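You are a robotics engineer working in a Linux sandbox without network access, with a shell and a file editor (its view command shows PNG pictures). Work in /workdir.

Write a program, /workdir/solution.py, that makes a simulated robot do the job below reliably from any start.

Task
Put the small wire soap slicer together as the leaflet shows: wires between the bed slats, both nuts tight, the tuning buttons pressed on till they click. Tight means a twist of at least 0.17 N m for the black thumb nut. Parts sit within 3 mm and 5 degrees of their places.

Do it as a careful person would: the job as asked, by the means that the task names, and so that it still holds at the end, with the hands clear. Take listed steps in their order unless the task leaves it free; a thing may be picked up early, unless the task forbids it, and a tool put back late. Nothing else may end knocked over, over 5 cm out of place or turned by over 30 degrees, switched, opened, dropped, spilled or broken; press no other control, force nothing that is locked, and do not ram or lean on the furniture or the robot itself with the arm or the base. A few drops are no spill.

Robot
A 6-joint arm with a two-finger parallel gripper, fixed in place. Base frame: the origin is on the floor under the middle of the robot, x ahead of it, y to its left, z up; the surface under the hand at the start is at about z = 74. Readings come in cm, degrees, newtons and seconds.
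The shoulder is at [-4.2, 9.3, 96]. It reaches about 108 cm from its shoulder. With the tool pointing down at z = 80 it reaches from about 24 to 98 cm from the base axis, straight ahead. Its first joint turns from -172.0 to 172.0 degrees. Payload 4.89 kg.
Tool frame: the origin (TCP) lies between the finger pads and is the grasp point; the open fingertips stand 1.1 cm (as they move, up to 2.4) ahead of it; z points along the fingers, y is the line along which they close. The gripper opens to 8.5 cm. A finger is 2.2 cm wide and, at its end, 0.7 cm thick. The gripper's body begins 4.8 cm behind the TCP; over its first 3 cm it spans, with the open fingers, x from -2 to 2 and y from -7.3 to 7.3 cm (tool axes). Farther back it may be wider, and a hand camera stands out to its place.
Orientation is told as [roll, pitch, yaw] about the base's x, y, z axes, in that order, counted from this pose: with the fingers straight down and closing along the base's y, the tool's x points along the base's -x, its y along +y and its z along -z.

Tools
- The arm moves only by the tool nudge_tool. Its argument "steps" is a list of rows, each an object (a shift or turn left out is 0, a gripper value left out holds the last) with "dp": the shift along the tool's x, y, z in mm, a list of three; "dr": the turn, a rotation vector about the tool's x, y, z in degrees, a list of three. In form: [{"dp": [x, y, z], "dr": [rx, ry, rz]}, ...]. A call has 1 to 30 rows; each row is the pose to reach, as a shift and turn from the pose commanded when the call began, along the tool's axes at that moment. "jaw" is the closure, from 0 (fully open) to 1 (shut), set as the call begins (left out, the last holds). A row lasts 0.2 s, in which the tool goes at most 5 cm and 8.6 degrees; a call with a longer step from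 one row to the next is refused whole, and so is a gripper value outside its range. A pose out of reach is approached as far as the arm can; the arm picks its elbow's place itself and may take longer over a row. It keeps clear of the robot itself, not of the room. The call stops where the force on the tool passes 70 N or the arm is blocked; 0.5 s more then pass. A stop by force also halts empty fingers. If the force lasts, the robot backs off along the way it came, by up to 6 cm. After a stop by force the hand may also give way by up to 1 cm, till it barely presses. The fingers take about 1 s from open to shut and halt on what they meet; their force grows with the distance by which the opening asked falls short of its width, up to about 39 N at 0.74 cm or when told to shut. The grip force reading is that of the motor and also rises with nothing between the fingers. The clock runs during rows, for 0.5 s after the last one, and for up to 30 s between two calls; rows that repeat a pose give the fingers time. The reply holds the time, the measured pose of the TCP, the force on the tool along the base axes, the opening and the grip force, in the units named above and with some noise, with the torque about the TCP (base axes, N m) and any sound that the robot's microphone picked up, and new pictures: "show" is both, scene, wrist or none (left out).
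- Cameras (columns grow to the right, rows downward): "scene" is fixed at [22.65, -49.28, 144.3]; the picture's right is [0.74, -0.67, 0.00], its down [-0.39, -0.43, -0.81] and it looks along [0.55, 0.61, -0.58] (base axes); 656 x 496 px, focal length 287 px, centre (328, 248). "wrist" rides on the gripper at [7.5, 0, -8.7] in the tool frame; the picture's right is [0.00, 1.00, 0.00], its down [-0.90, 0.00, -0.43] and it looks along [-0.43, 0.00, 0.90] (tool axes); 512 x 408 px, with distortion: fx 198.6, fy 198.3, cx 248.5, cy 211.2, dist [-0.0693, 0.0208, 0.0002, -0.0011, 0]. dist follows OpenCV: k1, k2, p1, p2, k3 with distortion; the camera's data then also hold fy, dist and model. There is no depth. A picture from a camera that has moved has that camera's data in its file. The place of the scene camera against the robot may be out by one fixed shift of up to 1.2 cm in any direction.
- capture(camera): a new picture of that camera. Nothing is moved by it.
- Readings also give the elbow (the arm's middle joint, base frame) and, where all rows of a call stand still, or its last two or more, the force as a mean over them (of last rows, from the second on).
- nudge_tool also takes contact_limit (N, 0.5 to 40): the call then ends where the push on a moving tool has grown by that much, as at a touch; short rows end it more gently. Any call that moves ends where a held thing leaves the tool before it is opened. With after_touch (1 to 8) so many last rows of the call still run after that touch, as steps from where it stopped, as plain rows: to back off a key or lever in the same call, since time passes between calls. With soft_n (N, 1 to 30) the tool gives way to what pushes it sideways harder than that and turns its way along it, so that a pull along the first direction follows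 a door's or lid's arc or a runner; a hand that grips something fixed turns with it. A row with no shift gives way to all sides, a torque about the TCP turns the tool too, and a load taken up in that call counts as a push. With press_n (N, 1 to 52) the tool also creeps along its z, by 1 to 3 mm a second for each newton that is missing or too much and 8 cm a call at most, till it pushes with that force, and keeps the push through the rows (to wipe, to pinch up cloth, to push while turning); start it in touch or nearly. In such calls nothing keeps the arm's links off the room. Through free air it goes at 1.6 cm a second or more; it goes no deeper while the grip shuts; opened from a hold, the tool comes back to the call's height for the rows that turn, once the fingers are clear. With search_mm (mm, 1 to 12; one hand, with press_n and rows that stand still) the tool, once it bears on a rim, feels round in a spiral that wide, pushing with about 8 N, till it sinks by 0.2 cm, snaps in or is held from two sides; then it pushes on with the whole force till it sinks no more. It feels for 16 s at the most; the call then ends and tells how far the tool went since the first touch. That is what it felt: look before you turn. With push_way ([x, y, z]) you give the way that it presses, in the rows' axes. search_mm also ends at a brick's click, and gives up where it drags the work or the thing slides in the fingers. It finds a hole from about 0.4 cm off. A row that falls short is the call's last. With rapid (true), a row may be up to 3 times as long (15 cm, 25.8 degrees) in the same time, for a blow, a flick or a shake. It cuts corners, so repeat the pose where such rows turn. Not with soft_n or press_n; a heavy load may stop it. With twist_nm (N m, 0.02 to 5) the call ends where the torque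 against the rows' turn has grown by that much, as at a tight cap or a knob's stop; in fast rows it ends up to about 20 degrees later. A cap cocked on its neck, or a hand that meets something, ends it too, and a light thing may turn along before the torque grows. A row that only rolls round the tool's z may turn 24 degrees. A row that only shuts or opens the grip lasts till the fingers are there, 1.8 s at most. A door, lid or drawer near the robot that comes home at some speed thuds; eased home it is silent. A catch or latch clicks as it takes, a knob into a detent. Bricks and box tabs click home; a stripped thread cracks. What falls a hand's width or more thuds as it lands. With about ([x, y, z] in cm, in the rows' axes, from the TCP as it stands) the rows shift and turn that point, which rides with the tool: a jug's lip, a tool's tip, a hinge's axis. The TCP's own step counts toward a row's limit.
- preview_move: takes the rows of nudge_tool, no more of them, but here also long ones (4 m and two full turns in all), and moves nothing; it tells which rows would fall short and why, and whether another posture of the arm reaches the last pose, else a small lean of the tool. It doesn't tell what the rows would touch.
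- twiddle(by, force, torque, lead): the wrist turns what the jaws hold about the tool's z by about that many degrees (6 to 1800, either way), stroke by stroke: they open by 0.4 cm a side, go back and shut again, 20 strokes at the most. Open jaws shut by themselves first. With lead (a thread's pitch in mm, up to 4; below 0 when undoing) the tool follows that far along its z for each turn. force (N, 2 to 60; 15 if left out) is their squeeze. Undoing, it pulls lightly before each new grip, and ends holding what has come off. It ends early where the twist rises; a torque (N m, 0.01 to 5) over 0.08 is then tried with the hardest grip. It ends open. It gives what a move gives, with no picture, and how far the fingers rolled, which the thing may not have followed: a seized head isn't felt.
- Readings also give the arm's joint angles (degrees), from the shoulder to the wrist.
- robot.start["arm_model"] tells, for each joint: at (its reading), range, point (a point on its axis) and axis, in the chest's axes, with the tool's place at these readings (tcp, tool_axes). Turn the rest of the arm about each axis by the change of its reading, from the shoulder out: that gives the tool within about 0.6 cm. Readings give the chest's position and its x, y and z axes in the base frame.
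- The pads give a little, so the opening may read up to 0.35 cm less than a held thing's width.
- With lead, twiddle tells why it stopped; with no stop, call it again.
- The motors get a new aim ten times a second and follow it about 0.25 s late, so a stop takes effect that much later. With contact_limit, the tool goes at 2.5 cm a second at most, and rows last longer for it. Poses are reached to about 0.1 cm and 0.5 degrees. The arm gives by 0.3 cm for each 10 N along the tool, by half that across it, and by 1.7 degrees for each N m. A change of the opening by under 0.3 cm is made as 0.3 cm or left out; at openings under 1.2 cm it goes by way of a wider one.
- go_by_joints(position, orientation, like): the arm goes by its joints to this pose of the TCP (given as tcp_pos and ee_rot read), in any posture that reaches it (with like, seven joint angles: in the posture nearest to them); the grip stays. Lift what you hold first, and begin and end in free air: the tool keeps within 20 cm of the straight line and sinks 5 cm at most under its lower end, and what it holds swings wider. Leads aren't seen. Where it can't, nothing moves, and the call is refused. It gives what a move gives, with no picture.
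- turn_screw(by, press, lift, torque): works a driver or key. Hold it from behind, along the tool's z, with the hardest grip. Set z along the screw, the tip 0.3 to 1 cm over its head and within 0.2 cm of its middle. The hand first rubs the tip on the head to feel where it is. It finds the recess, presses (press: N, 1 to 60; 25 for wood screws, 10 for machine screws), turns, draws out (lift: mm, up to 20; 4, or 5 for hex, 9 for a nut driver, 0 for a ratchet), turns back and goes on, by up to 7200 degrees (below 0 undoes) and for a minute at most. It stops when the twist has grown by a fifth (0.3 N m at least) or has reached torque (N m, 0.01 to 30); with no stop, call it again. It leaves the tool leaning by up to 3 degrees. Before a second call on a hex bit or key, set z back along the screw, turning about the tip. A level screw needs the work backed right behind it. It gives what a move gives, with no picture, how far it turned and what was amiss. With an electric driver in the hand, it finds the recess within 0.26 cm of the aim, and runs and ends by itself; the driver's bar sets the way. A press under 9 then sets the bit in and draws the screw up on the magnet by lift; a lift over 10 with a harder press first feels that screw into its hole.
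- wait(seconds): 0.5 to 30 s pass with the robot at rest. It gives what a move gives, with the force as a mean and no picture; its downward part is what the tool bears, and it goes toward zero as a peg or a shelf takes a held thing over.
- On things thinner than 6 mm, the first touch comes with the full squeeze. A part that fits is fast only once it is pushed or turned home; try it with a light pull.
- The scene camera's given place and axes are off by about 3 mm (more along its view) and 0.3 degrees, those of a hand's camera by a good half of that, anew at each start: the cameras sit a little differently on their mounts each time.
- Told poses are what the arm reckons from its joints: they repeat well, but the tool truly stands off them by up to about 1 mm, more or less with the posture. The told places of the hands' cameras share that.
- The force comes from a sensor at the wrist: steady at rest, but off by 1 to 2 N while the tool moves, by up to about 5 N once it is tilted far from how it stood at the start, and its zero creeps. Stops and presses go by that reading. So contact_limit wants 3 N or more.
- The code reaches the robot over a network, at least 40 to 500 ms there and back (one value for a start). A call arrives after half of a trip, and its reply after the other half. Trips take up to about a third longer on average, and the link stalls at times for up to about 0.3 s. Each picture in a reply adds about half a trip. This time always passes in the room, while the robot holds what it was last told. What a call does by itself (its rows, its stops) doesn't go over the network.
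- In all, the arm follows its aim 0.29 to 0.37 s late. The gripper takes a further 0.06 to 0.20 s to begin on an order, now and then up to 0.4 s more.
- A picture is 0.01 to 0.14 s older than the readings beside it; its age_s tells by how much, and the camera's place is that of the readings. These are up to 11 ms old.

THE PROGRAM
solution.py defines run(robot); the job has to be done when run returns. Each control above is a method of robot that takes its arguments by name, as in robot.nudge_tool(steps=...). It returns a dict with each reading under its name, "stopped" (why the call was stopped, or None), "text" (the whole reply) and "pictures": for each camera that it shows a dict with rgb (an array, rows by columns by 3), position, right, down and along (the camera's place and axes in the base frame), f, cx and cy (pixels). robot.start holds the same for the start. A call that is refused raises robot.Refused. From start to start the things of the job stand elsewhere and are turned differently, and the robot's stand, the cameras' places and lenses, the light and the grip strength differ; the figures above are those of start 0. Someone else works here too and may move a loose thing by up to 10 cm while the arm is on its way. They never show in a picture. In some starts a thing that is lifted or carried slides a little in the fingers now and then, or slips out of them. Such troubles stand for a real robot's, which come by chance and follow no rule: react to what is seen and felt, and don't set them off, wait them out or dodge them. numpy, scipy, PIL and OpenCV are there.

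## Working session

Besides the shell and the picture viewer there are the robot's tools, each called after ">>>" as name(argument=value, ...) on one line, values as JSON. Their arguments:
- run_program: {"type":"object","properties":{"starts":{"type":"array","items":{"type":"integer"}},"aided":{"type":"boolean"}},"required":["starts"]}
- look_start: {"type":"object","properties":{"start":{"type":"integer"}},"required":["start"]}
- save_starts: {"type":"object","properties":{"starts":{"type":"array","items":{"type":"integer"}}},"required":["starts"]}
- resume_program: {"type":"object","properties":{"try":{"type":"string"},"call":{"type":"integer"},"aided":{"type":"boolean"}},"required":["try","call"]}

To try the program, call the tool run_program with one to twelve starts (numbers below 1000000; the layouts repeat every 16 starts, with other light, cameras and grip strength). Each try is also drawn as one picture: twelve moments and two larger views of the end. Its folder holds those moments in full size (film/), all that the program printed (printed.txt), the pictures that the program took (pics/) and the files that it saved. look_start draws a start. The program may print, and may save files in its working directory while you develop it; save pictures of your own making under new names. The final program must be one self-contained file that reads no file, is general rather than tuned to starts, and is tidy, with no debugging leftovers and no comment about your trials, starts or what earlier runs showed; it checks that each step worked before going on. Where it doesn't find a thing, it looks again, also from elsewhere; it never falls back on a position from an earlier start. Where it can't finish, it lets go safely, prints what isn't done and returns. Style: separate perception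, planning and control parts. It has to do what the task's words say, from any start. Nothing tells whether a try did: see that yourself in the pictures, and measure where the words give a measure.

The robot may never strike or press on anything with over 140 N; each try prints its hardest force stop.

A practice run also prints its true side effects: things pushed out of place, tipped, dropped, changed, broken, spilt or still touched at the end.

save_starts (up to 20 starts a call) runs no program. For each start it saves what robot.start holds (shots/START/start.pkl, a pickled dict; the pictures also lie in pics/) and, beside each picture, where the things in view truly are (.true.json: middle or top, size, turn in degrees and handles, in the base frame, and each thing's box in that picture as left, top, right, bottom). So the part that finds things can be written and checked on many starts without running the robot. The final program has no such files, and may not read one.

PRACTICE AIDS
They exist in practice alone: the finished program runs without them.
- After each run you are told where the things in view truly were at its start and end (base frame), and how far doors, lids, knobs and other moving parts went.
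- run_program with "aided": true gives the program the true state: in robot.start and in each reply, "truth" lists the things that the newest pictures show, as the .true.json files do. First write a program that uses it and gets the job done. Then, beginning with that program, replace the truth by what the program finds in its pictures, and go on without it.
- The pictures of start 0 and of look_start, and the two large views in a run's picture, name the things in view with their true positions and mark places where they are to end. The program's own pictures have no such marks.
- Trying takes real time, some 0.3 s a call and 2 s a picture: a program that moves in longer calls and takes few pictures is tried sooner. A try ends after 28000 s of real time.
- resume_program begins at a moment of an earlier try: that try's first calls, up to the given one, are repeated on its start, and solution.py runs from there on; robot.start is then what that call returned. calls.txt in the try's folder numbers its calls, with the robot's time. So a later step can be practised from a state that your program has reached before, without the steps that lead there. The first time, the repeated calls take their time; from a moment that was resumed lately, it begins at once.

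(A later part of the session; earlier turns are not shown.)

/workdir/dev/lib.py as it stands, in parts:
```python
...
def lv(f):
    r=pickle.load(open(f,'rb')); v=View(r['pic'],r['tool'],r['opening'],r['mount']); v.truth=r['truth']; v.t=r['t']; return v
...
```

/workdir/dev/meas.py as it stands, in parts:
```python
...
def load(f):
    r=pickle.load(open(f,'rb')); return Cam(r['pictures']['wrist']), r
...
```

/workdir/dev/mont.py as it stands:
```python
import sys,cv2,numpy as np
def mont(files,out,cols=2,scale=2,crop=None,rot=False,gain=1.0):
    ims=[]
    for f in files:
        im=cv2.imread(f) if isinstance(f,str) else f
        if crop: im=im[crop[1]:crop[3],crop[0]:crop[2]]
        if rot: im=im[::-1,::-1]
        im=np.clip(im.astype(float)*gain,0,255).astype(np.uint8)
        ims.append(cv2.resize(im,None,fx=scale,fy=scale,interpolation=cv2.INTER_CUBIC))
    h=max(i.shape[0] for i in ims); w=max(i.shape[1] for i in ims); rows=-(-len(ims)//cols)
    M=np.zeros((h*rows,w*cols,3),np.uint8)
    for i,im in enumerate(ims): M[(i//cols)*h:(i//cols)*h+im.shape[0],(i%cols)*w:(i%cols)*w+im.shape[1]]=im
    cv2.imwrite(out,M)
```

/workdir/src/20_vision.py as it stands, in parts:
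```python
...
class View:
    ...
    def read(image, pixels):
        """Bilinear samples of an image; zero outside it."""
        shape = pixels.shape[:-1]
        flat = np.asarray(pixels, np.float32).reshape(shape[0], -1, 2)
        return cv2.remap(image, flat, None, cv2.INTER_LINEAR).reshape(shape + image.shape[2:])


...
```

```bash
cd /workdir && cat src/70_job.py; cat dev/dbg.py dev/drop.py dev/t4.py dev/t2.py dev/lib.py dev/sum.py dev/v.py
```

```text
# ======================================================================================
# Control: the job
# ======================================================================================

THREAD_LEAD = 0.1
NUT_TRAVEL = 0.58                  # from where a nut first bears on its stud to where it is tight
TIGHT, TIGHT_AIM = 0.21, 0.26      # N m, with a margin over what the task asks
HARDEST_PRESS = 56.0
ATTEMPTS, MOST_CAUTION = 10, 4.0


def stroke_angles(span):
    return np.linspace(0, span, math.ceil(span / 12) + 1)[1:]


class Assembly:
    """Puts the slicer together, step by step."""

    def __init__(self, robot):
        self.hand, self.scene = Hand(robot), Scene()
        self.planner = Planner(self.hand.kinematics, self.scene)
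        self.mover = Mover(self.hand, self.scene, self.planner)
        self.scout = Scout(self.mover)
        self.free_force, self.doubts = np.zeros(3), []

    # ---- picking up ----

    def pick(self, thing, transfer):
        """Take an upright part by the hold that suits its seat."""
        hand, scene, planner, mover = self.hand, self.scene, self.planner, self.mover
        for _ in range(3):
            grip = planner.grip(thing, transfer.spin, transfer.hold)
            hover = planner.drawn_in(backed(grip.pose, LOOK_HEIGHT))
            views, planned = [], thing.position
            if scene.stance(thing)[1] is LOOSE:
                side = -np.sign(hover[:3, 1] @ planner.outward(hover)) or 1
                mover.travel(planner.drawn_in(raised(hover @ shift(y=6 * side), 3)), grip.opening)
                views.append(hand.look())
            mover.travel(hover, grip.opening)
            views.append(hand.look())
            if not scene.refresh(thing, views):
                mover.lose(thing, "is not where it was")
            if np.linalg.norm(thing.position - planned) < 0.8:
                break
        thing.pose = thing.pose @ turn(Z, transfer.spin)
        mover.take(thing, planner.grip(thing, 0, transfer.hold))
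        mover.in_hand = squared(mover.in_hand, transfer.hold, HANDLING[thing.kind].pivot)

    def stand_up(self, thing):
        """Move a fallen or hemmed-in part to a free spot, turning it toward upright."""
        grip = self.planner.rescue(thing)
        self.mover.travel(backed(grip.pose, LOOK_HEIGHT), grip.opening)
        self.mover.take(thing, grip)
        self.mover.set_down()

    def draw_frame_nearer(self):
        """Slide the frame toward the robot till all its seats are within reach."""
        hand, scene, planner, mover = self.hand, self.scene, self.planner, self.mover
        target = planner.nearer_frame_pose()
        hold = planner.frame_hold(target)
        mover.travel(planner.drawn_in(raised(scene.frame.pose @ hold, LOOK_HEIGHT)), FRAME_OPENING)
        if scene.measure_frame([hand.look()]) and mover.close_on(
                Grip(scene.frame.pose @ hold, FRAME_WIDTH, FRAME_OPENING)):
            hand.move(raised(hand.aim, 0.25), raised(target @ hold, 0.25), target @ hold, speed=0.7)
            hand.rest(3, opening=FRAME_OPENING)
            scene.move_frame(scene.rest("frame", hand.pose @ inverse(hold))[0])
            mover.withdraw(8.0)
            if scene.measure_frame([hand.look()]):
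                return
        self.scout.find_frame_again()

    # ---- placing ----

    def line_up(self, seat):
        """Hold the part right over its seat, going by a picture of both. Returns the hand's pose at the seat."""
        hand, scene, mover, thing = self.hand, self.scene, self.mover, self.mover.held
        for _ in range(4):
            planned = scene.frame.pose @ seat @ inverse(mover.in_hand)
            mover.travel(raised(planned, HANDLING[thing.kind].hover))
            view, self.free_force = hand.look(), hand.force
            mover.check_hold()
            in_hand = scene.measure_held(thing, mover.in_hand, view)
            if in_hand is None:
                raise Mishap(f"the {thing.kind} has turned in the fingers")
            mover.in_hand, thing.pose = in_hand, view.tool @ in_hand
            if not scene.measure_frame([view]):
                self.scout.find_frame_again()
                continue
            goal = scene.frame.pose @ seat @ inverse(in_hand)
            if gap(planned, goal)[0] < 0.5 and gap(planned, goal)[1] < 2.5:
                return goal
        raise Mishap(f"the {thing.kind} could not be lined up with its seat")

    def lower_onto(self, seat):
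        """Bring the held part down over its seat till it bears."""
        hand, mover, kind = self.hand, self.mover, self.mover.held.kind
        hand.jump(raised(self.line_up(seat), HANDLING[kind].hover - 0.3))
        miss = (self.scene.frame.pose @ seat - hand.pose @ mover.in_hand)[:3, 3]
        hand.touch_down(shift(*miss) @ hand.aim, HANDLING[kind].hover - 0.7, 8 if kind == "arm" else 5)

    def height_over(self, seat):
        self.mover.check_hold()
        return (inverse(self.scene.frame.pose @ seat) @ self.mover.held.pose)[2, 3]

    def place(self, seat, took=lambda: True):
        """Set the held part into its seat, feeling for the way in where it bears too early."""
        hand, kind = self.hand, self.mover.held.kind

        def entered():
            return self.height_over(seat) < HANDLING[kind].tolerance and took()

        for attempt in range(4):
            self.lower_onto(seat)
            if entered():
                return
            if attempt > 0 or kind in ROUND:
                hand.rest(2, press_n=8, search_mm=3)
                if entered():
                    return
            hand.jump(raised(hand.pose, 0.8))
        raise Mishap(f"the {kind} does not go into its seat")

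    # ---- fastening ----

    def start_thread(self, span):
        """Give the held nut its first turn. Returns whether it then withstands a light pull."""
        hand, in_hand = self.hand, self.mover.in_hand
        stroke = [hand.pose @ in_hand @ turn(Z, -angle) @ inverse(in_hand) for angle in (0, *stroke_angles(span))]
        hand.follow([raised(pose, -0.05) for pose in stroke[1:]])
        pressed = hand.aim
        for lift in (0.3, 0.55):
            hand.follow([raised(pressed, lift)] * 3)
            self.mover.check_hold()
            if self.free_force[2] - hand.force[2] > 1.8:
                hand.follow([pressed])
                return True
        hand.follow([raised(pose, 0.5) for pose in stroke[::-1]] + [raised(stroke[0], 0.1)])
        return False

    def screw_down(self, seat, span):
        """Run a started nut down its stud, stroke by stroke, and tighten it."""
        hand, mover, handling = self.hand, self.mover, HANDLING["nut"]
        nut, stud, turned, twist = mover.held, self.scene.frame.pose @ seat, span, 0.0

        def pose(angle):
            height = max(0.0, NUT_TRAVEL - THREAD_LEAD * (turned + angle) / 360)
            return raised(stud @ turn(Z, -angle) @ handling.holds[0], height)

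        while twist < TIGHT:
            if turned > 1.6 * 360 * NUT_TRAVEL / THREAD_LEAD:
                self.doubts.append("a nut did not draw tight")
                return
            hand.follow([hand.aim] * 2 + hand.kinematics.path(hand.aim, pose(0)), opening=handling.opening)
            if twist > 0.08:
                twist = self.tighten(pose, span)
            else:
                rows = [pose(0)] * 2 + [pose(angle) for angle in stroke_angles(span)]
                twist = 0.1 if hand.follow(rows, opening=0.0, twist_nm=0.1) else 0.0
            if abs(hand.opening - handling.width) > 0.3:
                mover.release()
                mover.lose(nut, "came off its stud")
            turned += span

    def tighten(self, pose, span):
        """Turn a nut on in small steps. Returns the greatest twist that two readings in a row showed."""
        hand, twists = self.hand, [0.0]
        hand.rest(3, opening=0.0)
        for angle in np.arange(2.5, span, 2.5):
            hand.follow([pose(angle)])
            twists.append(hand.reading["wrist_torque"][2])
            if min(twists[-2:]) > TIGHT_AIM or (angle > 25 and max(twists) < 0.06):
                break
        return max(map(min, zip(twists, twists[1:])))

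    def press_button(self, seat, clicks):
        """Press a button with the shut fingertips till there are more clicks than so many."""
        hand = self.hand
        top = self.scene.frame.pose @ seat @ hand_pose((0, 0, KNOB_HEIGHT + fingertip(0)), 0)
        hand.rest(3, opening=0.0)
        hand.jump(raised(top, 1.3))
        hand.touch_down(top, 1.1, 4)
        for _ in range(15):
            if hand.clicks > clicks or hand.force[2] > HARDEST_PRESS:
                break
            hand.follow([raised(hand.aim, -0.25)])
        hand.follow([raised(top, 0.5)])
        self.mover.withdraw(3.0)
        return hand.clicks > clicks

    # ---- the steps ----

    def confirm(self, thing, seat):
        """Check by sight, from other sides if need be, that a released part is at its seat."""
        scene = self.scene
        for look in (lambda: [self.hand.look()], lambda: self.scout.examine(thing)):
            views = look()
            scene.measure_frame(views)
            thing.pose = scene.frame.pose @ seat
            if scene.is_seated(thing, views):
                return
        self.mover.lose(thing, "is not in its seat")

    def mount(self, thing, seat):
        """Take a part, put it in its seat, fasten it and check it. Returns False if it had to be stood up first."""
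        scene, planner, mover, kind = self.scene, self.planner, self.mover, thing.kind
        first, last = planner.stroke(seat, [thing]) if kind == "nut" else (0, 0)
        transfer = planner.transfer(thing, seat @ turn(Z, first), any_spin=kind != "nut")
        if transfer is None:
            self.stand_up(thing)
            return False
        self.pick(thing, transfer)
        seat, clicks = transfer.seat, self.hand.clicks
        if kind == "nut":
            self.place(seat, lambda: self.start_thread(first - last))
            self.screw_down(seat, first - last)
        else:
            self.place(seat)
        mover.release()
        thing.pose = scene.frame.pose @ seat
        if kind == "button" and not self.press_button(seat, clicks):
            self.confirm(thing, seat)
            mover.travel(raised(thing.pose @ transfer.hold, 3.5))
            if not self.press_button(seat, clicks):
                self.doubts.append("a tuning button did not click")
        if kind in ROUND:
            scene.measure_frame([self.hand.look()])
        else:
            self.confirm(thing, seat)
        thing.seat, thing.pose = seat, scene.frame.pose @ seat
        return True

    def choose(self, kind, seat):
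        """The part for a seat: one that had gone astray, else the nearest."""
        scene = self.scene
        found = self.scout.search(kind) if kind in scene.missing() else None
        if not scene.loose(kind):
            raise Mishap(f"no {kind} was found")
        return found or min(scene.loose(kind), key=lambda thing: gap(thing.pose, scene.frame.pose @ seat)[0])

    def install(self, kind, seat):
        """Fill one seat, recovering from whatever goes wrong on the way."""
        scene, planner = self.scene, self.planner
        for _ in range(ATTEMPTS):
            try:
                if self.mover.held:
                    self.mover.set_down()
                if planner.least_reach(scene.frame.pose) < (0.0 if scene.mounted else EASY_REACH):
                    self.draw_frame_nearer()
                elif self.mount(self.choose(kind, seat), seat):
                    return
            except Mishap as mishap:
                print(f"Trying again: {mishap}.")
                if planner.caution > MOST_CAUTION:
                    break
        raise Mishap(f"the {kind} could not be put in place")

    def inspect(self):
        """Look the finished slicer over; this leaves the hand well above it."""
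        scene = self.scene
        views = self.scout.look_around(scene.frame.position, 20)
        scene.measure_frame(views)
        self.doubts += [f"a mounted {thing.kind} was not seen in its seat at the end"
                        for thing in scene.mounted if not scene.is_seated(thing, views)]

    def assemble(self):
        self.scout.survey()
        for kind, seats in SEATS.items():
            for seat in seats:
                self.install(kind, seat)
        self.inspect()

    def stand_back(self):
        """Put down whatever is held and lift the hand clear."""
        for put_down in (self.mover.set_down, self.mover.let_go):
            if self.mover.held:
                with contextlib.suppress(Mishap):
                    put_down()
        with contextlib.suppress(Mishap):
            self.mover.withdraw(max(0.0, self.scene.level + SEARCH_HEIGHT - self.hand.aim[2, 3]))

    def report(self):
        mounted = [thing.kind for thing in self.scene.mounted]
        undone = [f"{len(seats) - mounted.count(kind)} of {len(seats)} {kind} seats are empty"
                  for kind, seats in SEATS.items() if mounted.count(kind) < len(seats)] + self.doubts
        print("Not done: " + "; ".join(undone) + "." if undone else "The slicer is assembled.")


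def run(robot):
    assembly = Assembly(robot)
    try:
        assembly.assemble()
    except Mishap as mishap:
        print(f"Giving up: {mishap}.")
    finally:
        assembly.stand_back()
        assembly.report()
import pickle as _pk
np.set_printoptions(precision=3,suppress=True,linewidth=160)
def show(p): return '[%.2f %.2f %.2f|%.1f %.1f]'%(*p[:3,3],bearing(p[:3,0]),lean(p))
_look=Hand.look; _n=[0]
def _look2(self,*a,**k):
    v=_look(self,*a,**k); _n[0]+=1
    pic=dict(self.reading['pictures']['wrist']); pic['rgb']=np.asarray(pic['rgb'],np.uint8)
    _pk.dump(dict(pic=pic,tool=v.tool,opening=v.opening,mount=v.mount,truth=self.reading.get('truth'),t=self.reading['t']),open('v%03d.pkl'%_n[0],'wb')); v.n=_n[0]
    return v
Hand.look=_look2
def truths(r):
    T={}
    for t in r['truth']:
        k={'slicer frame':'frame','four wire arm':'arm','bed slat':'slat','bearing strap':'strap','black thumb nut':'nut','tuning button':'button'}.get(t['name'])
        if k: T.setdefault(k,[]).append(upright(*t['centre'][:2],t['foot_top_z'][0],t['yaw']))
    return T
def resumed(robot,n):
    st=_pk.load(open('/workdir/shots/%d/start.pkl'%(n%16),'rb'))
    print('keys',list(robot.start))
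    robot.start.setdefault('arm_model',st['arm_model']); return st
_std=('t:','tcp_pos','ee_rot','ft_force','wrist_torque','width','grasp_force','joint angles','elbow','chest','joints allow','mean force')
def _extra(h): return [l[:140] for l in h.reading['text'].split('\n') if l.strip() and not l.startswith(_std)]
_log=open('log.txt','w')
def log(*a): print(*a,file=_log,flush=True)
_calls=[0]
class _Proxy:
    def __init__(s,r): s._r=r; s.start=r.start; s.Refused=r.Refused
    def __getattr__(s,k):
        f=getattr(s._r,k)
        def g(**kw):
            r=f(**kw); _calls[0]+=1
            ex=[l[:160] for l in r['text'].split('\n') if l.strip() and not l.startswith(_std) and 'pics/' not in l]
            log('    #%d %.0fs %s%s %s z%.2f F%s Tz%.2f w%.2f g%.0f %s'%(_calls[0],r['t'],k[:5],len(kw.get('steps',[])) or '',{a:(round(b,2) if isinstance(b,float) else b) for a,b in kw.items() if a not in('steps','position','orientation','like')} or '',r['tcp_pos'][2]-74,np.round(r.get('mean force',r['ft_force']),1),r['wrist_torque'][2],r['width'],r['grasp_force'],ex or ''))
            return r
        return g
_fit=fit_part
def fit_part(views,shape,guess,*a,**k):
    f=_fit(views,shape,guess,*a,**k)
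    if k.get('search',a[2] if len(a)>2 else 8) not in(5,10): log('  fit',[n for n in SHAPES if SHAPES[n] is shape] or ['frame'],[getattr(v,'n',0) for v in views],twist_between(guess,f.pose).round(2),'s%.2f n%d'%(f.support,f.count),show(f.pose))
    return f
def _wrap(cls,name):
    f=getattr(cls,name)
    def g(self,*a,**k):
        d=[x.kind+show(x.pose) if isinstance(x,Thing) else show(x) if isinstance(x,np.ndarray) and x.shape==(4,4) else x for x in a if isinstance(x,(Thing,np.ndarray,str))]
        log('>',name,*d)
        try: r=f(self,*a,**k)
        except Exception as e:
            log('!',name,repr(e)); raise
        if name=='lower_onto' and self.mover.held: log('<',name,round(self.height_over(a[0]),2),twist_between(self.scene.frame.pose@a[0],self.mover.held.pose).round(2))
        elif name=='survey':
            log('mount',twist_between(np.eye(4),self.hand.mount).round(2),'missing',self.scene.missing())
            for t in self.scene.things: log('   ',t.kind,show(t.pose))
            log('table',bearing(self.scene.table_axes[0]),self.scene.table_limits.T.round(1).tolist())
        elif name in('candidates','standing'): log('<',name,[t.kind+show(t.pose) for t in r])
        elif name=='resolve': log('<',name,r,show(a[0].pose),a[0].askew)
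        elif name=='best_fit': log('<',name,round(r[0],2),r[1] and show(r[1].pose))
        elif name=='rescue': log('<',name,show(r.pose),r.width,'part in hand',twist_between(r.pose,a[0].pose).round(2))
        elif name=='resting_place': log('<',name,show(r),'part',show(r@a[1]))
        elif isinstance(r,Thing): log('<',name,show(r.pose))
        elif r is not None and not isinstance(r,(np.ndarray,list)): log('<',name,r)
        return r
    setattr(cls,name,g)
for _c in (Assembly,Mover,Scout,Scene,Planner):
    for _m in ('survey','search','pick','lower_onto','release','mount','set_down','stand_up','find_frame_again','start_thread','screw_down','tighten','press_button','install','draw_frame_nearer','examine','candidates','standing','resolve','best_fit','rescue','resting_place','inspect','let_go'):
        if hasattr(_c,_m): _wrap(_c,_m)
_run=run
def run(robot): _run(_Proxy(robot))
# practice harness: lets go of some parts in mid-air, to exercise the recovery
import random as _rnd
_plan={}
_travel=Mover.travel
def _travel2(self,goal,opening=None):
    t=self.held
    if t and self.grip.opening==HANDLING[t.kind].opening and _plan.get(t.kind,0)>0 and gap(self.hand.aim,goal)[0]>12 and not t.askew:
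        _plan[t.kind]-=1
        pts=np.vstack([hand_points(round(self.hand.opening,1)),apply(self.in_hand,body(t.kind)[1])])
        way=[self.hand.aim]+self.planner.route(self.hand.aim,goal,pts,[t])
        rows=sum((self.hand.kinematics.path(a,b) for a,b in zip(way[:-2],way[1:-1])),[])
        k=_R.randint(max(1,len(rows)//3),len(rows))
        log('DROP',t.kind,k,len(rows))
        self.hand.follow(rows[:max(1,k-2)])
        self.hand.follow(rows[max(1,k-2):k+1] or [self.hand.aim],opening=self.grip.opening+1)
        self.held.pose=self.hand.pose@self.in_hand; self.held=None
        self.lose(t,'slipped from the fingers')
    _travel(self,goal,opening)
Mover.travel=_travel2
_run2=run
def run(robot):
    global _R
    _R=_rnd.Random(int(np.asarray(robot.start['pictures']['wrist']['rgb']).sum()))
    _plan.update(slat=2,arm=1,strap=1,nut=2,button=3)
    _run2(robot)
exec(open('/workdir/dev/t2.py').read().split("if __name__")[0])
def setup(d):
    n=int(d[-2:]); sc=scene_of(d); V=[lv(f) for f in sorted(glob.glob(d+'/v*.pkl'))[:5]]; sc.trace_table(V)
    return sc,Planner(Kinematics(pickle.load(open('shots/%d/start.pkl'%(n%16),'rb'))),sc)
if __name__=='__main__':
  sc,pl=setup('runs/023_start56')
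  for th in sc.all('strap'):
    t=pl.transfer(th,SEATS['strap'][0]); g=pl.grip(th,t.spin,t.hold); print(show(th.pose),show(g.pose),sc.inset(pl.kinematics.joints(g.pose)),show(pl.drawn_in(backed(g.pose,4.5))))
    print([show(p) for p in pl.route(pl.lookout(sc.frame.position,12),pl.drawn_in(backed(g.pose,4.5)),hand_points(2.6))])
  sc,pl=setup('runs/023_start57'); fr=upright(39.77,51.05,73.72,-162)
  sc.things=[t for t in sc.things if t.kind in('board','leaflet')]+[t for t in sc.all('button') if t.position[0]<14]+[Thing('frame',fr)]+[Thing(k,fr@s,s) for k in('slat','arm','strap','nut') for s in SEATS[k]]
  V=[lv('runs/023_start57/v04%d.pkl'%k) for k in(2,3)]; sc.measure_frame(V)
  th=sc.candidates(V,'button',np.array([30,62,0]),22)[0]
  W=[lv('runs/024_start57/v00%d.pkl'%k) for k in(2,5,7)]
  for w in W: w.remount(V[0].mount)
  sc.resolve(th,W); sc.things.append(th)
  def trial(th):
    t0=time.time(); g=pl.rescue(th); ih=inverse(g.pose)@th.pose; t1=time.time(); end=pl.resting_place(th,ih,g.opening)
    print(th.kind,'lean %.0f'%lean(th.pose),'-> pick tilt %.0f w%.2f room %.2f'%(180-lean(g.pose),g.width,pl.room(g.pose,g.opening,[th])),'mid in hand',(apply(ih,middle(th.kind))-(0,0,fingertip(g.width))).round(2),'| end tilt %.0f part lean %.0f drop %.2f moved %.0f'%(180-lean(end),lean(end@ih),apply(end@ih,body(th.kind)[1])[:,2].min()-sc.rest(th.kind,end@ih)[0][2,3],gap(end@ih,th.pose)[0]),'%.1fs %.1fs'%(t1-t0,time.time()-t1))
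  t0=time.time(); print([show(p) for p in pl.viewpoints(th)],time.time()-t0)
  trial(th); sc.things.remove(th)
  for kind in STANCES:
    for st in STANCES[kind]:
      if kind=='arm': continue
      th=Thing(kind,lying(kind,st,(62,33,sc.level+0.8),20),askew=True); sc.things.append(th)
      try: trial(th)
      except Mishap as e: print(kind,lean(st),e)
      sc.things.remove(th)
exec(open('/workdir/dev/lib.py').read())
import re
def P(s):
    v=[float(x) for x in re.findall(r'-?\d+\.?\d*',s)]; return upright(*v[:4])
def scene_of(d):
    sc=Scene(); L=open(d+'/log.txt').read().split('\n'); i=[k for k,l in enumerate(L) if l.startswith('mount')][0]
    for l in L[i+1:i+20]:
        if not l.startswith('    ') or '#' in l: break
        sc.things.append(Thing(l.split()[0],P(l[l.index('['):])))
    sc.level=sc.frame.position[2]; return sc
if __name__=='__main__':
  for d in sorted(glob.glob('runs/02[23]*')):
    sc=scene_of(d); V=[lv(f) for f in sorted(glob.glob(d+'/v*.pkl'))[:5]]
    V=[v for v in V if bearing(v.tool[:3,3]-(6,0,0))>20]; sc.level=74
    sc.trace_table(V); print(d[-2:],int(d[-2:])%16,len(V),'%.1f'%bearing(sc.table_axes[0]),sc.table_limits.T.round(1).tolist())
  sc=scene_of('runs/023_start57'); fr=upright(39.77,51.05,73.72,-162)
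  sc.things=[t for t in sc.things if t.kind in('board','leaflet')]+[t for t in sc.all('button') if t.position[0]<14]+[Thing('frame',fr)]+[Thing(k,fr@s,s) for k in('slat','arm','strap','nut') for s in SEATS[k]]
  V=[lv('runs/023_start57/v04%d.pkl'%k) for k in(2,3)]; print(sc.measure_frame(V)); t0=time.time()
  C=sc.candidates(V,'button',np.array([30,62,0]),22); print([(c.centre,show(c.pose)) for c in C],time.time()-t0)
  W=[lv('runs/024_start57/v00%d.pkl'%k) for k in(2,5,7)]
  for w in W: w.remount(V[0].mount)
  th=C[0]; sc.things.append(th); print(sc.resolve(th,W),th.centre,th.pose[:3,2],time.time()-t0,[socket_shows([w],p,Solids(sc.solids([th]))) for w in W for p in (th.pose,flipped('button',th.pose))])
  sc=scene_of('runs/023_start61'); fr=sc.frame.pose
  sc.things=[t for t in sc.things if t.kind not in('arm','slat')]+[Thing('slat',fr@s,s) for s in SEATS['slat']]
  V=[lv('runs/023_start61/v03%d.pkl'%k) for k in(1,2)]; print(sc.measure_frame(V)); t0=time.time()
  C=sc.candidates(V,'arm',np.array([26,73,0]),22); print([(c.centre,show(c.pose)) for c in C],time.time()-t0)
import glob,pickle,sys,json,os,time
sys.path.insert(0,'/workdir/dev')
from mont import mont
for _f in sorted(glob.glob('/workdir/src/*.py')): exec(compile(open(_f).read(),_f,'exec'))
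np.set_printoptions(precision=3,suppress=True,linewidth=160)
def tool_of(r):
    T=shift(*r['tcp_pos']); T[:3,:3]=Rotation.from_euler('xyz',r['ee_rot'],degrees=True).as_matrix()@np.diag([-1.,1,-1]); return T
def old_view(f,opening=8.5):
    r=pickle.load(open(f,'rb')); v=View(r['pictures']['wrist'],np.eye(4),opening); v.tool=v.told@inverse(LENS); return v
def draw(view,items,scale=3,crop=None,mask=False,gain=1.0,others=()):
    im=np.clip(view.rgb[...,::-1]*gain,0,255).astype(np.uint8)
    if mask: im[view.clear<.5]=(im[view.clear<.5]*.6+[0,0,90]).astype(np.uint8)
    im=cv2.resize(im,None,fx=scale,fy=scale,interpolation=cv2.INTER_CUBIC)
    P=[]
    for shape,pose in items:
        e=visible_edges(view,[s.moved(pose) for s in shape],others)
        if not len(e.points): continue
        m,w=match_edges(view,e,1.5)
        for p,mm,ww in zip(e.pixels,m,w):
            q=(p+.5)*scale-.5; P.append(q)
            cv2.circle(im,(int(q[0]*16),int(q[1]*16)),16,(0,0,255) if ww>.5 and abs(mm)<1 else (255,0,0),-1,cv2.LINE_AA,4)
    if crop=='auto' and P:
        P=np.array(P); lo=np.maximum(P.min(0)-12*scale,0).astype(int); hi=(P.max(0)+12*scale).astype(int); im=im[lo[1]:hi[1],lo[0]:hi[0]]
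    elif crop and crop!='auto': im=im[crop[1]*scale:crop[3]*scale,crop[0]*scale:crop[2]*scale]
    return im
def show(p): return '[%.3f %.3f %.3f | yaw %.2f lean %.2f]'%(*p[:3,3],bearing(p[:3,0]),lean(p))
def lv(f):
    r=pickle.load(open(f,'rb')); v=View(r['pic'],r['tool'],r['opening'],r['mount']); v.truth=r['truth']; v.t=r['t']; return v
NAMES={'slicer frame':'frame','four wire arm':'arm','bed slat':'slat','bearing strap':'strap','black thumb nut':'nut','tuning button':'button','slicer arm board':'board','slicer parts board':'board','soap slicer leaflet':'leaflet'}
def tr(views):
    T={}
    for v in views:
        for t in v.truth or []:
            if t['name'] in NAMES: T[(NAMES[t['name']],tuple(np.round(t['centre'][:2])))]=upright(*t['centre'][:2],t['foot_top_z'][0],t['yaw'])
    R={}
    for (k,_),p in T.items(): R.setdefault(k,[]).append(p)
    return R
def survey(n): return [lv(f) for f in sorted(glob.glob('/workdir/runs/0[12][09]_start%d/v*.pkl'%n))]
import sys,re,glob
for d in sorted(sum((glob.glob('/workdir/runs/%s*'%a) for a in sys.argv[1:]),[])):
    L=open(d+'/log.txt').read().split('\n'); out=[d.split('/')[-1]]; kind=''; lo=[]
    for i,l in enumerate(L):
        if l.startswith('mount'): out.append(l)
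        elif l.startswith('> install'):
            k=l.split()[2]
            if k!=kind: out.append('\n '+k); kind=k
            out.append('|')
        elif l.startswith('< lower_onto'):
            v=re.findall(r'-?\d+\.?\d*',l); out.append('%s(%d,%d)'%(v[0],round(float(v[1])*100),round(float(v[2])*100)))
        elif l.startswith('< start_thread') and 'False' in l: out.append('NOTHREAD')
        elif 'search_mm' in l: out.append('FEEL')
        elif l.startswith('DROP'): out.append('DROP')
        elif l.startswith('< resolve'): out.append('res%s%s/%s'%(l.split()[2][0],re.findall(r'-?\d+\.?\d*',l)[2],re.findall(r'-?\d+\.?\d*',l)[-1]))
        elif l.startswith('< tighten'): out.append('T'+l.split()[2])
        elif l.startswith('< press_button'): out.append('click' if 'True' in l else 'NOCLICK')
        elif l.startswith(('> search','> set_down','> find_frame','> draw','> stand_up','> let_go')): out.append(l.split()[1].upper())
        elif l.startswith('!') and not L[i-1].startswith('!'): out.append('!'+l[l.index('(')+2:][:60].rstrip("')"))
        elif 'heard' in l and 'snap' not in l: out.append(l[l.index('heard'):][:12])
        elif l.startswith('  fit') and '-l' in sys.argv:
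            s=float(re.search(r' s(\d\.\d+)',l)[1])
            if s<0.6: out.append('low:%s%s=%.2f'%(l.split("'")[1],re.search(r"\] \[([\d, ]+)\]",l)[1],s))
    print(' '.join(out))
exec(open('/workdir/dev/lib.py').read())
d=glob.glob('/workdir/runs/'+sys.argv[1]+'*')[0]
ims=[np.clip(lv('%s/v%03d.pkl'%(d,int(n))).rgb[...,::-1]*1.3,0,255).astype(np.uint8) for n in sys.argv[2:]]
for im,n in zip(ims,sys.argv[2:]): cv2.putText(im,n,(5,20),0,0.7,(0,255,255),2)
while len(ims)%3 and len(ims)>3: ims.append(0*ims[0])
cv2.imwrite('/tmp/v.png',np.vstack([np.hstack(ims[i:i+3]) for i in range(0,len(ims),3)]))
```

```bash
cd /workdir && cat dev/build.py; python dev/sum.py 026; ls runs/026_start64 | grep -v pkl; for s in 67 75; do echo ==== $s; grep -v '^    #' runs/026_start$s/log.txt | sed -n '20,200p' | cut -c1-170 | head -120; done
```

```text
import glob,sys
src=''.join(open(f).read() for f in sorted(glob.glob('/workdir/src/*.py')))
for extra in sys.argv[1:]: src+='\n\n'+open(extra).read()
open('/workdir/solution.py','w').write(src.rstrip()+'\n')
compile(src,'solution.py','exec')
026_start64 mount [ 0.02 -0.07 -0.03 -0.16 -0.02  0.19] missing [] 
 slat | DROP !the slat slipped from the fingers SEARCH resF73.85/0.0 resT75.68/90.1 STAND_UP SET_DOWN SEARCH resT74.08/18.5 STAND_UP !the slat was not between the fingers SEARCH resT74.35/15.9 !the slat is not where it was SEARCH resT75.23/90.7 STAND_UP SET_DOWN SEARCH resT73.85/0.0 DROP heard: thud' !the slat slipped from the fingers SEARCH resF74.81/0.9 resT76.48/90.3 STAND_UP SET_DOWN SEARCH resT73.84/0.0 -0.0(1,-3) | -0.04(5,0) | -0.03(0,0) | -0.04(2,2) | -0.02(1,5) 
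 arm | DROP !the arm slipped from the fingers SEARCH resT77.32/16.9 0.02(-5,1) 
 strap | DROP !the strap slipped from the fingers SEARCH resT74.66/0.0 -0.04(0,0) | -0.02(-7,-2) 
 nut | !the nut is not where it was SEARCH resT74.68/0.0 0.39(-4,4) T0.27 | DROP !the nut slipped from the fingers SEARCH resT74.66/0.0 DROP !the nut slipped from the fingers SEARCH resT73.86/0.0 0.55(4,4) T0.27 
 button | DROP heard: thud' !the button slipped from the fingers SEARCH resT75.65/68.6 STAND_UP !there is no free grip on the button STAND_UP !there is no free grip on the button STAND_UP !there is no free grip on the button STAND_UP !there is no free grip on the button STAND_UP !there is no free grip on the button STAND_UP !there is no free grip on the button STAND_UP !there is no free grip on the button STAND_UP !there is no free grip on the button STAND_UP !there is no free grip on the button
026_start67 mount [-0.09  0.02  0.03 -0.12 -0.08  0.24] missing [] 
 slat | DRAW_FRAME_NEARER DROP !the slat slipped from the fingers SEARCH resT74.65/5.7 DROP !the slat slipped from the fingers SEARCH resT74.61/4.7 !the slat was not between the fingers SEARCH resT74.31/19.2 STAND_UP !there is no free grip on the slat !the slat is not where it was SEARCH resT75.02/0.0 0.06(-5,-2) | STAND_UP !there is no free grip on the slat STAND_UP !there is no free grip on the slat STAND_UP !there is no free grip on the slat STAND_UP !there is no free grip on the slat STAND_UP !there is no free grip on the slat STAND_UP !there is no free grip on the slat STAND_UP !there is no free grip on the slat STAND_UP !there is no free grip on the slat STAND_UP !there is no free grip on the slat STAND_UP !there is no free grip on the slat
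026_start75 mount [-0.03 -0.16 -0.05  0.    0.05  0.03] missing [] 
 slat | DROP !the slat slipped from the fingers SEARCH resT74.04/5.0 !the slat was not between the fingers SEARCH resF73.72/0.0 resF73.72/0.0 resF74.34/1.6 resF73.73/0.0 resT73.90/20.2 !the slat was not between the fingers SEARCH resF73.73/0.0 resT75.08/15.8 !the slat was not between the fingers SEARCH resF75.73/7.3 resF74.30/1.1 resF77.55/90.2 !the slat was not between the fingers SEARCH resT74.56/0.0 !the slat was not between the fingers SEARCH resT74.56/0.0 !the slat was not between the fingers SEARCH resT74.54/0.0 !the slat was not between the fingers SEARCH resT74.54/0.0 !the slat was not between the fingers SEARCH resT74.56/0.0 !the slat was not between the fingers
026_start78 mount [ 0.21 -0.02 -0.07 -0.04  0.07 -0.28] missing ['arm'] 
 slat | DRAW_FRAME_NEARER DROP !the slat slipped from the fingers SEARCH resT73.87/0.0 0.04(5,-4) | DROP !the slat slipped from the fingers SEARCH resF73.86/0.0 resT73.87/0.0 0.04(-2,2) | 0.05(2,-2) | 0.05(-4,1) | 0.04(1,2) 
 arm | SEARCH resT74.68/0.0 !the arm was not between the fingers SEARCH resT74.68/0.0 !the arm was not between the fingers SEARCH resT74.68/0.0 !the arm was not between the fingers SEARCH resT74.68/0.0 !the arm was not between the fingers SEARCH resT74.67/0.0 !the arm was not between the fingers SEARCH resT74.68/0.0 !the arm was not between the fingers SEARCH resT74.68/0.0 !the arm was not between the fingers SEARCH resT74.68/0.0 !the arm was not between the fingers SEARCH resT74.67/0.0 !the arm was not between the fingers SEARCH resT74.68/0.0 !the arm was not between the fingers
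calls.txt
film
film.png
log.txt
pics
printed.txt
solution.py
==== 67
    board [78.00 39.28 74.20|133.4 0.0]
    board [29.63 83.11 74.21|131.3 0.0]
    slat [86.07 40.44 75.03|-46.7 0.0]
    slat [89.31 37.03 75.02|-46.8 0.0]
    slat [79.60 47.30 75.02|-46.6 0.0]
    slat [75.16 52.46 75.06|99.2 0.2]
    slat [82.84 43.86 75.02|-46.6 0.0]
    arm [32.44 85.63 75.05|-48.8 0.1]
    button [19.91 78.22 75.00|0.0 0.0]
    button [27.18 69.99 75.00|0.0 0.0]
    button [23.54 74.11 75.00|0.0 0.0]
    button [15.09 81.76 75.00|-0.0 0.0]
    nut [78.03 27.62 75.00|-0.0 0.0]
    nut [66.34 39.99 75.00|0.0 0.0]
    strap [67.99 28.96 74.90|116.7 11.4]
    strap [91.83 22.53 74.20|153.3 0.0]
table -44.6868784329743 [[-67.4, 59.6], [62.1, 132.5]]
> install slat [-5.72 -1.36 2.20|0.0 0.0]
> draw_frame_nearer
  fit ['frame'] [9] [ 0.01 -0.01 -0.02  0.03 -0.03  0.01] s0.92 n473 [55.19 62.77 74.18|51.0 0.0]
  fit ['frame'] [10] [-0.18  0.   -0.01  0.   -0.02 -3.24] s0.90 n516 [55.18 62.59 74.19|52.9 0.0]
> mount slat[75.16 52.46 75.06|99.2 0.2] [-5.72 -1.36 2.20|0.0 0.0]
> pick slat[75.16 52.46 75.06|99.2 0.2]
  fit ['slat'] [11, 12] [-0.01 -0.   -0.06  0.26  0.71  0.1 ] s0.81 n376 [75.16 52.45 75.00|99.3 0.6]
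> lower_onto [-5.72 -1.36 2.20|0.0 0.0]
DROP slat 5 10
! lower_onto Mishap('the slat slipped from the fingers')
! mount Mishap('the slat slipped from the fingers')
> search slat
  fit ['frame'] [13, 14, 15] [ 0.04 -0.01 -0.01 -0.   -0.03  0.  ] s0.89 n1669 [55.21 62.61 74.19|52.9 0.0]
> standing [63.467 54.775 82.304]
< standing ['slat[71.07 53.81 74.65|92.0 5.0]']
> examine slat[71.07 53.81 74.65|92.0 5.0]
> resolve slat[71.07 53.81 74.65|92.0 5.0]
> best_fit slat
< best_fit 0.83 [71.07 53.80 74.65|91.9 5.7]
< resolve True [71.07 53.80 74.65|91.9 5.7] False
< search [71.07 53.80 74.65|91.9 5.7]
> mount slat[71.07 53.80 74.65|91.9 5.7] [-5.72 -1.36 2.20|0.0 0.0]
> pick slat[71.07 53.80 74.65|91.9 5.7]
  fit ['slat'] [19, 20] [-0.04  0.02  0.05 -0.29 -0.06 -0.14] s0.87 n373 [71.05 53.76 74.71|91.8 5.9]
> lower_onto [-5.72 -1.36 2.20|0.0 0.0]
DROP slat 5 9
! lower_onto Mishap('the slat slipped from the fingers')
! mount Mishap('the slat slipped from the fingers')
> search slat
  fit ['frame'] [21, 22, 23] [-0.01  0.01 -0.03 -0.   -0.02  0.02] s0.87 n1798 [55.19 62.61 74.17|52.9 0.0]
> standing [60.076 55.961 82.03 ]
< standing []
> candidates slat [60.076 55.961 82.03 ]
> best_fit slat
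< best_fit 0.0 None
> best_fit slat
< best_fit 0.0 None
> best_fit slat
< best_fit 0.0 None
> best_fit slat
< best_fit 0.0 None
< candidates []
  fit ['frame'] [24, 25, 26] [-0.   -0.   -0.02 -0.01 -0.   -0.05] s0.88 n1724 [55.19 62.60 74.18|52.8 0.0]
> standing [55.209 62.612 74.186]
< standing ['slat[74.77 69.67 74.20|-146.0 0.0]']
> examine slat[74.77 69.67 74.20|-146.0 0.0]
> resolve slat[74.77 69.67 74.20|-146.0 0.0]
> best_fit slat
< best_fit 0.62 [74.54 69.40 74.61|-145.9 4.7]
< resolve True [74.54 69.40 74.61|-145.9 4.7] True
< search [74.54 69.40 74.61|-145.9 4.7]
> mount slat[74.54 69.40 74.61|-145.9 4.7] [-5.72 -1.36 2.20|0.0 0.0]
> pick slat[74.54 69.40 74.61|-145.9 4.7]
  fit ['slat'] [30, 31] [-0.3   0.93 -0.49 -0.61 -1.22  0.63] s0.66 n202 [75.27 68.78 74.10|-145.3 6.0]
  fit ['slat'] [32, 33] [ 0.02 -0.03 -0.05 -1.22 -1.54  0.99] s0.69 n186 [75.24 68.78 74.05|-144.2 7.8]
! pick Mishap('the slat was not between the fingers')
! mount Mishap('the slat was not between the fingers')
> search slat
  fit ['frame'] [34, 35, 36] [ 0.01 -0.01 -0.02  0.01  0.    0.07] s0.89 n1684 [55.20 62.61 74.18|52.9 0.0]
> standing [75.48  68.868 75.936]
< standing ['slat[60.94 90.61 74.20|35.7 0.0]', 'slat[75.51 69.30 74.20|-145.2 0.0]', 'slat[69.42 78.26 74.20|-145.2 0.0]']
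> examine slat[60.94 90.61 74.20|35.7 0.0]
> resolve slat[60.94 90.61 74.20|35.7 0.0]
> best_fit slat
< best_fit 0.75 [60.65 90.59 74.31|-145.4 19.2]
< resolve True [60.65 90.59 74.31|-145.4 19.2] True
< search [60.65 90.59 74.31|-145.4 19.2]
> mount slat[60.65 90.59 74.31|-145.4 19.2] [-5.72 -1.36 2.20|0.0 0.0]
> stand_up slat[60.65 90.59 74.31|-145.4 19.2]
> rescue slat[60.65 90.59 74.31|-145.4 19.2]
! rescue Mishap('there is no free grip on the slat')
! stand_up Mishap('there is no free grip on the slat')
! mount Mishap('there is no free grip on the slat')
> mount slat[79.60 47.30 75.02|-46.6 0.0] [-5.72 -1.36 2.20|0.0 0.0]
> pick slat[79.60 47.30 75.02|-46.6 0.0]
  fit ['slat'] [40] [ 1.21 -0.8  -0.    0.    0.    0.19] s0.10 n177 [79.85 45.87 75.00|-46.4 0.0]
! pick Mishap('the slat is not where it was')
! mount Mishap('the slat is not where it was')
> search slat
> standing [79.6   47.297 76.916]
< standing ['slat[72.73 46.53 74.99|-44.0 0.0]', 'slat[75.30 69.57 74.20|-145.3 0.0]', 'slat[73.64 72.02 74.20|-145.2 0.0]']
> examine slat[72.73 46.53 74.99|-44.0 0.0]
> resolve slat[72.73 46.53 74.99|-44.0 0.0]
> best_fit slat
< best_fit 0.94 [72.73 46.53 75.02|-44.0 0.0]
< resolve True [72.73 46.53 75.02|-44.0 0.0] False
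< search [72.73 46.53 75.02|-44.0 0.0]
> mount slat[72.73 46.53 75.02|-44.0 0.0] [-5.72 -1.36 2.20|0.0 0.0]
> pick slat[72.73 46.53 75.02|-44.0 0.0]
  fit ['slat'] [47] [-0.02  0.02  0.    0.01  0.   -0.08] s0.96 n192 [72.73 46.55 75.00|-44.1 0.0]
> lower_onto [-5.72 -1.36 2.20|0.0 0.0]
  fit ['slat'] [48] [-0.14 -0.01 -0.39 -0.1   0.28 -0.09] s0.96 n154 [52.76 57.11 77.97|52.8 0.5]
  fit ['slat'] [48] [-0.12  0.01  0.17  0.06  0.4  -0.02] s0.96 n154 [52.76 57.14 77.93|52.9 0.6]
  fit ['frame'] [48] [-0.03  0.02  0.   -0.   -0.01  0.01] s0.76 n178 [55.17 62.59 74.20|52.9 0.0]
< lower_onto 0.06 [-0.05 -0.02  0.06 -0.1  -0.01 -0.1 ]
> release
  fit ['frame'] [49] [-0.01 -0.01 -0.02 -0.01 -0.02  0.06] s0.81 n238 [55.17 62.58 74.18|53.0 0.0]
  fit ['slat'] [49] [-0.01  0.02 -0.   -0.03 -0.38 -0.12] s0.88 n190 [52.79 57.20 76.38|52.9 0.4]
< mount True
> install slat [-2.86 -1.36 2.20|0.0 0.0]
> mount slat[60.65 90.59 74.31|-145.4 19.2] [-2.86 -1.36 2.20|0.0 0.0]
> stand_up slat[60.65 90.59 74.31|-145.4 19.2]
> rescue slat[60.65 90.59 74.31|-145.4 19.2]
==== 75
    board [77.14 26.18 73.73|135.0 0.0]
    board [35.49 64.61 73.73|143.3 0.0]
    slat [81.84 30.88 74.54|-45.1 0.0]
    slat [78.51 34.21 74.55|-45.0 0.0]
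    slat [85.16 27.56 74.54|-45.1 0.0]
    slat [75.19 37.53 74.54|-45.0 0.0]
    slat [88.48 24.23 74.54|-45.1 0.0]
    arm [37.74 67.67 74.58|-36.7 0.0]
    button [35.83 51.29 74.53|0.0 0.0]
    button [31.43 54.56 74.54|-0.0 0.0]
    nut [77.50 14.53 74.52|0.0 0.0]
    strap [60.10 20.88 74.23|103.5 7.4]
    button [22.62 61.12 74.53|0.0 0.0]
    button [25.78 59.41 74.54|-0.0 0.0]
    nut [64.63 25.72 74.54|0.0 0.0]
    strap [89.40 13.26 73.73|43.6 0.0]
table -44.93514291406394 [[-57.1, 68.9], [52.9, 121.9]]
> install slat [-5.72 -1.36 2.20|0.0 0.0]
> mount slat[75.19 37.53 74.54|-45.0 0.0] [-5.72 -1.36 2.20|0.0 0.0]
> pick slat[75.19 37.53 74.54|-45.0 0.0]
  fit ['slat'] [9] [ 0.01  0.05  0.01  0.01 -0.    0.02] s0.96 n195 [75.24 37.56 74.53|-45.0 0.0]
> lower_onto [-5.72 -1.36 2.20|0.0 0.0]
DROP slat 4 10
! lower_onto Mishap('the slat slipped from the fingers')
! mount Mishap('the slat slipped from the fingers')
> search slat
  fit ['frame'] [10, 11, 12] [-0.02  0.01 -0.02 -0.02  0.02 -0.  ] s0.89 n1609 [55.76 44.11 73.71|-46.3 0.0]
> standing [69.085 40.074 83.833]
< standing ['slat[80.22 54.11 73.73|-135.9 0.0]']
> examine slat[80.22 54.11 73.73|-135.9 0.0]
> resolve slat[80.22 54.11 73.73|-135.9 0.0]
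> best_fit slat
< best_fit 0.59 [79.98 54.00 74.04|43.3 5.0]
< resolve True [79.98 54.00 74.04|43.3 5.0] True
< search [79.98 54.00 74.04|43.3 5.0]
> mount slat[79.98 54.00 74.04|43.3 5.0] [-5.72 -1.36 2.20|0.0 0.0]
> pick slat[79.98 54.00 74.04|43.3 5.0]
  fit ['slat'] [16, 17] [ 0.05  0.01 -0.11  0.25  3.37  0.08] s0.69 n213 [80.00 54.03 73.93|43.3 8.2]
! pick Mishap('the slat was not between the fingers')
! mount Mishap('the slat was not between the fingers')
> search slat
> standing [80.17  54.243 75.807]
< standing ['slat[70.92 64.25 73.72|45.3 0.0]', 'slat[74.57 60.69 73.72|-134.6 0.0]', 'slat[63.50 71.64 73.73|45.2 0.0]', 'slat[81.09 54.20 73.73|-134.7 0.0]', 'slat[78.8
> examine slat[70.92 64.25 73.72|45.3 0.0]
> resolve slat[70.92 64.25 73.72|45.3 0.0]
> best_fit slat
< best_fit 0.0 None
< resolve False [70.92 64.25 73.72|45.3 0.0] False
> examine slat[74.57 60.69 73.72|-134.6 0.0]
> resolve slat[74.57 60.69 73.72|-134.6 0.0]
> best_fit slat
< best_fit 0.0 None
< resolve False [74.57 60.69 73.72|-134.6 0.0] False
> candidates slat [80.17  54.243 75.807]
> best_fit slat
< best_fit 0.0 None
> best_fit slat
< best_fit 0.0 None
> best_fit slat
< best_fit 0.54 [86.74 28.92 74.34|-46.2 1.6]
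> best_fit slat
< best_fit 0.0 None
< candidates ['slat[86.74 28.92 74.34|-46.2 1.6]']
> examine slat[86.74 28.92 74.34|-46.2 1.6]
> resolve slat[86.74 28.92 74.34|-46.2 1.6]
> best_fit slat
< best_fit 0.0 None
< resolve False [86.74 28.92 74.34|-46.2 1.6] True
  fit ['frame'] [30, 31, 32] [ 0.04  0.   -0.01  0.01  0.   -0.  ] s0.90 n1800 [55.79 44.08 73.71|-46.3 0.0]
> standing [55.761 44.107 73.708]
< standing ['slat[80.01 54.98 73.73|-134.6 0.0]']
> examine slat[80.01 54.98 73.73|-134.6 0.0]
> resolve slat[80.01 54.98 73.73|-134.6 0.0]
> best_fit slat
< best_fit 0.0 None
< resolve False [80.01 54.98 73.73|-134.6 0.0] False
> candidates slat [55.761 44.107 73.708]
> best_fit slat
< best_fit 0.0 None
> best_fit slat
< best_fit 0.72 [80.01 54.97 73.73|-134.6 0.0]
> best_fit slat
< best_fit 0.0 None
> best_fit slat
< best_fit 0.0 None
< candidates ['slat[80.01 54.97 73.73|-134.6 0.0]']
> standing [77.135 26.179 73.727]
< standing []
> candidates slat [77.135 26.179 73.727]
> best_fit slat
< best_fit 0.0 None
> best_fit slat
< best_fit 0.0 None
> best_fit slat
< best_fit 0.0 None
> best_fit slat
< best_fit 0.0 None
< candidates []
> standing [35.486 64.609 73.728]
< standing ['slat[59.21 76.77 73.73|45.2 0.0]']
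> examine slat[59.21 76.77 73.73|45.2 0.0]
> resolve slat[59.21 76.77 73.73|45.2 0.0]
> best_fit slat
< best_fit 0.66 [58.76 76.07 73.90|-134.6 20.2]
< resolve True [58.76 76.07 73.90|-134.6 20.2] True
< search [58.76 76.07 73.90|-134.6 20.2]
> mount slat[58.76 76.07 73.90|-134.6 20.2] [-5.72 -1.36 2.20|0.0 0.0]
> pick slat[58.76 76.07 73.90|-134.6 20.2]
  fit ['slat'] [45, 46] [-0.28 -0.23 -0.31 -2.08 -2.94  1.68] s0.84 n171 [58.71 76.33 73.51|-132.7 23.2]
! pick Mishap('the slat was not between the fingers')
! mount Mishap('the slat was not between the fingers')
> search slat
> standing [59.269 76.829 75.257]
< standing ['slat[80.71 54.45 73.73|-137.6 0.0]']
> examine slat[80.71 54.45 73.73|-137.6 0.0]
> resolve slat[80.71 54.45 73.73|-137.6 0.0]
> best_fit slat
< best_fit 0.45 [80.73 54.75 74.51|43.6 22.3]
< resolve False [80.71 54.45 73.73|-137.6 0.0] False
> candidates slat [59.269 76.829 75.257]
```

```bash
cd /workdir && python - <<'E'
exec(open('/workdir/dev/lib.py').read())
rows=[]
for d,ns in (('026_start67',(21,22,23)),('026_start75',(10,11,12)),('026_start64',(161,162,163))):
    rows.append(np.hstack([np.clip(lv('runs/%s/v%03d.pkl'%(d,n)).rgb[...,::-1]*1.2,0,255).astype(np.uint8) for n in ns]))
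cv2.imwrite('/tmp/v.png',np.vstack(rows))
E
python -c "
import json,glob
f=sorted(glob.glob('/workdir/shots/0/pics/*true.json'))[0]; T=json.load(open(f)); print(T if isinstance(T,dict) and 0 else json.dumps(T)[:1200])"
```

```text
{"time_s": 0.0, "things": [{"name": "slicer frame", "centre": [52.0, 44.7, 76.8], "size": [23.0, 22.4, 5.6], "yaw": 162.0, "tilt": 0, "foot_top_z": [74.0, 79.6], "box": [189, 235, 258, 285]}, {"name": "four wire arm", "centre": [32.3, 69.2, 81.0], "size": [22.6, 18.0, 12.4], "yaw": -38.0, "tilt": 0, "foot_top_z": [74.8, 87.2], "box": [107, 221, 185, 266]}, {"name": "bed slat", "centre": [71.7, 34.0, 76.7], "size": [2.6, 11.1, 3.8], "yaw": -45.0, "tilt": 0, "foot_top_z": [74.8, 78.6], "box": [273, 241, 285, 259]}, {"name": "bed slat", "centre": [75.0, 30.7, 76.7], "size": [2.6, 11.1, 3.8], "yaw": -45.0, "tilt": 0, "foot_top_z": [74.8, 78.6], "box": [285, 242, 296, 259]}, {"name": "bed slat", "centre": [78.3, 27.4, 76.7], "size": [2.6, 11.1, 3.8], "yaw": -45.0, "tilt": 0, "foot_top_z": [74.8, 78.6], "box": [297, 242, 307, 260]}, {"name": "bed slat", "centre": [81.6, 24.1, 76.7], "size": [2.6, 11.1, 3.8], "yaw": -45.0, "tilt": 0, "foot_top_z": [74.8, 78.6], "box": [309, 242, 318, 260]}, {"name": "bed slat", "centre": [85.0, 20.8, 76.7], "size": [2.6, 11.1, 3.8], "yaw": -45.0, "tilt": 0, "foot_top_z": [74.8, 78.6], "box": [321, 243, 329, 260]}, {"name": "bearing strap", "centre": [82.8
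```

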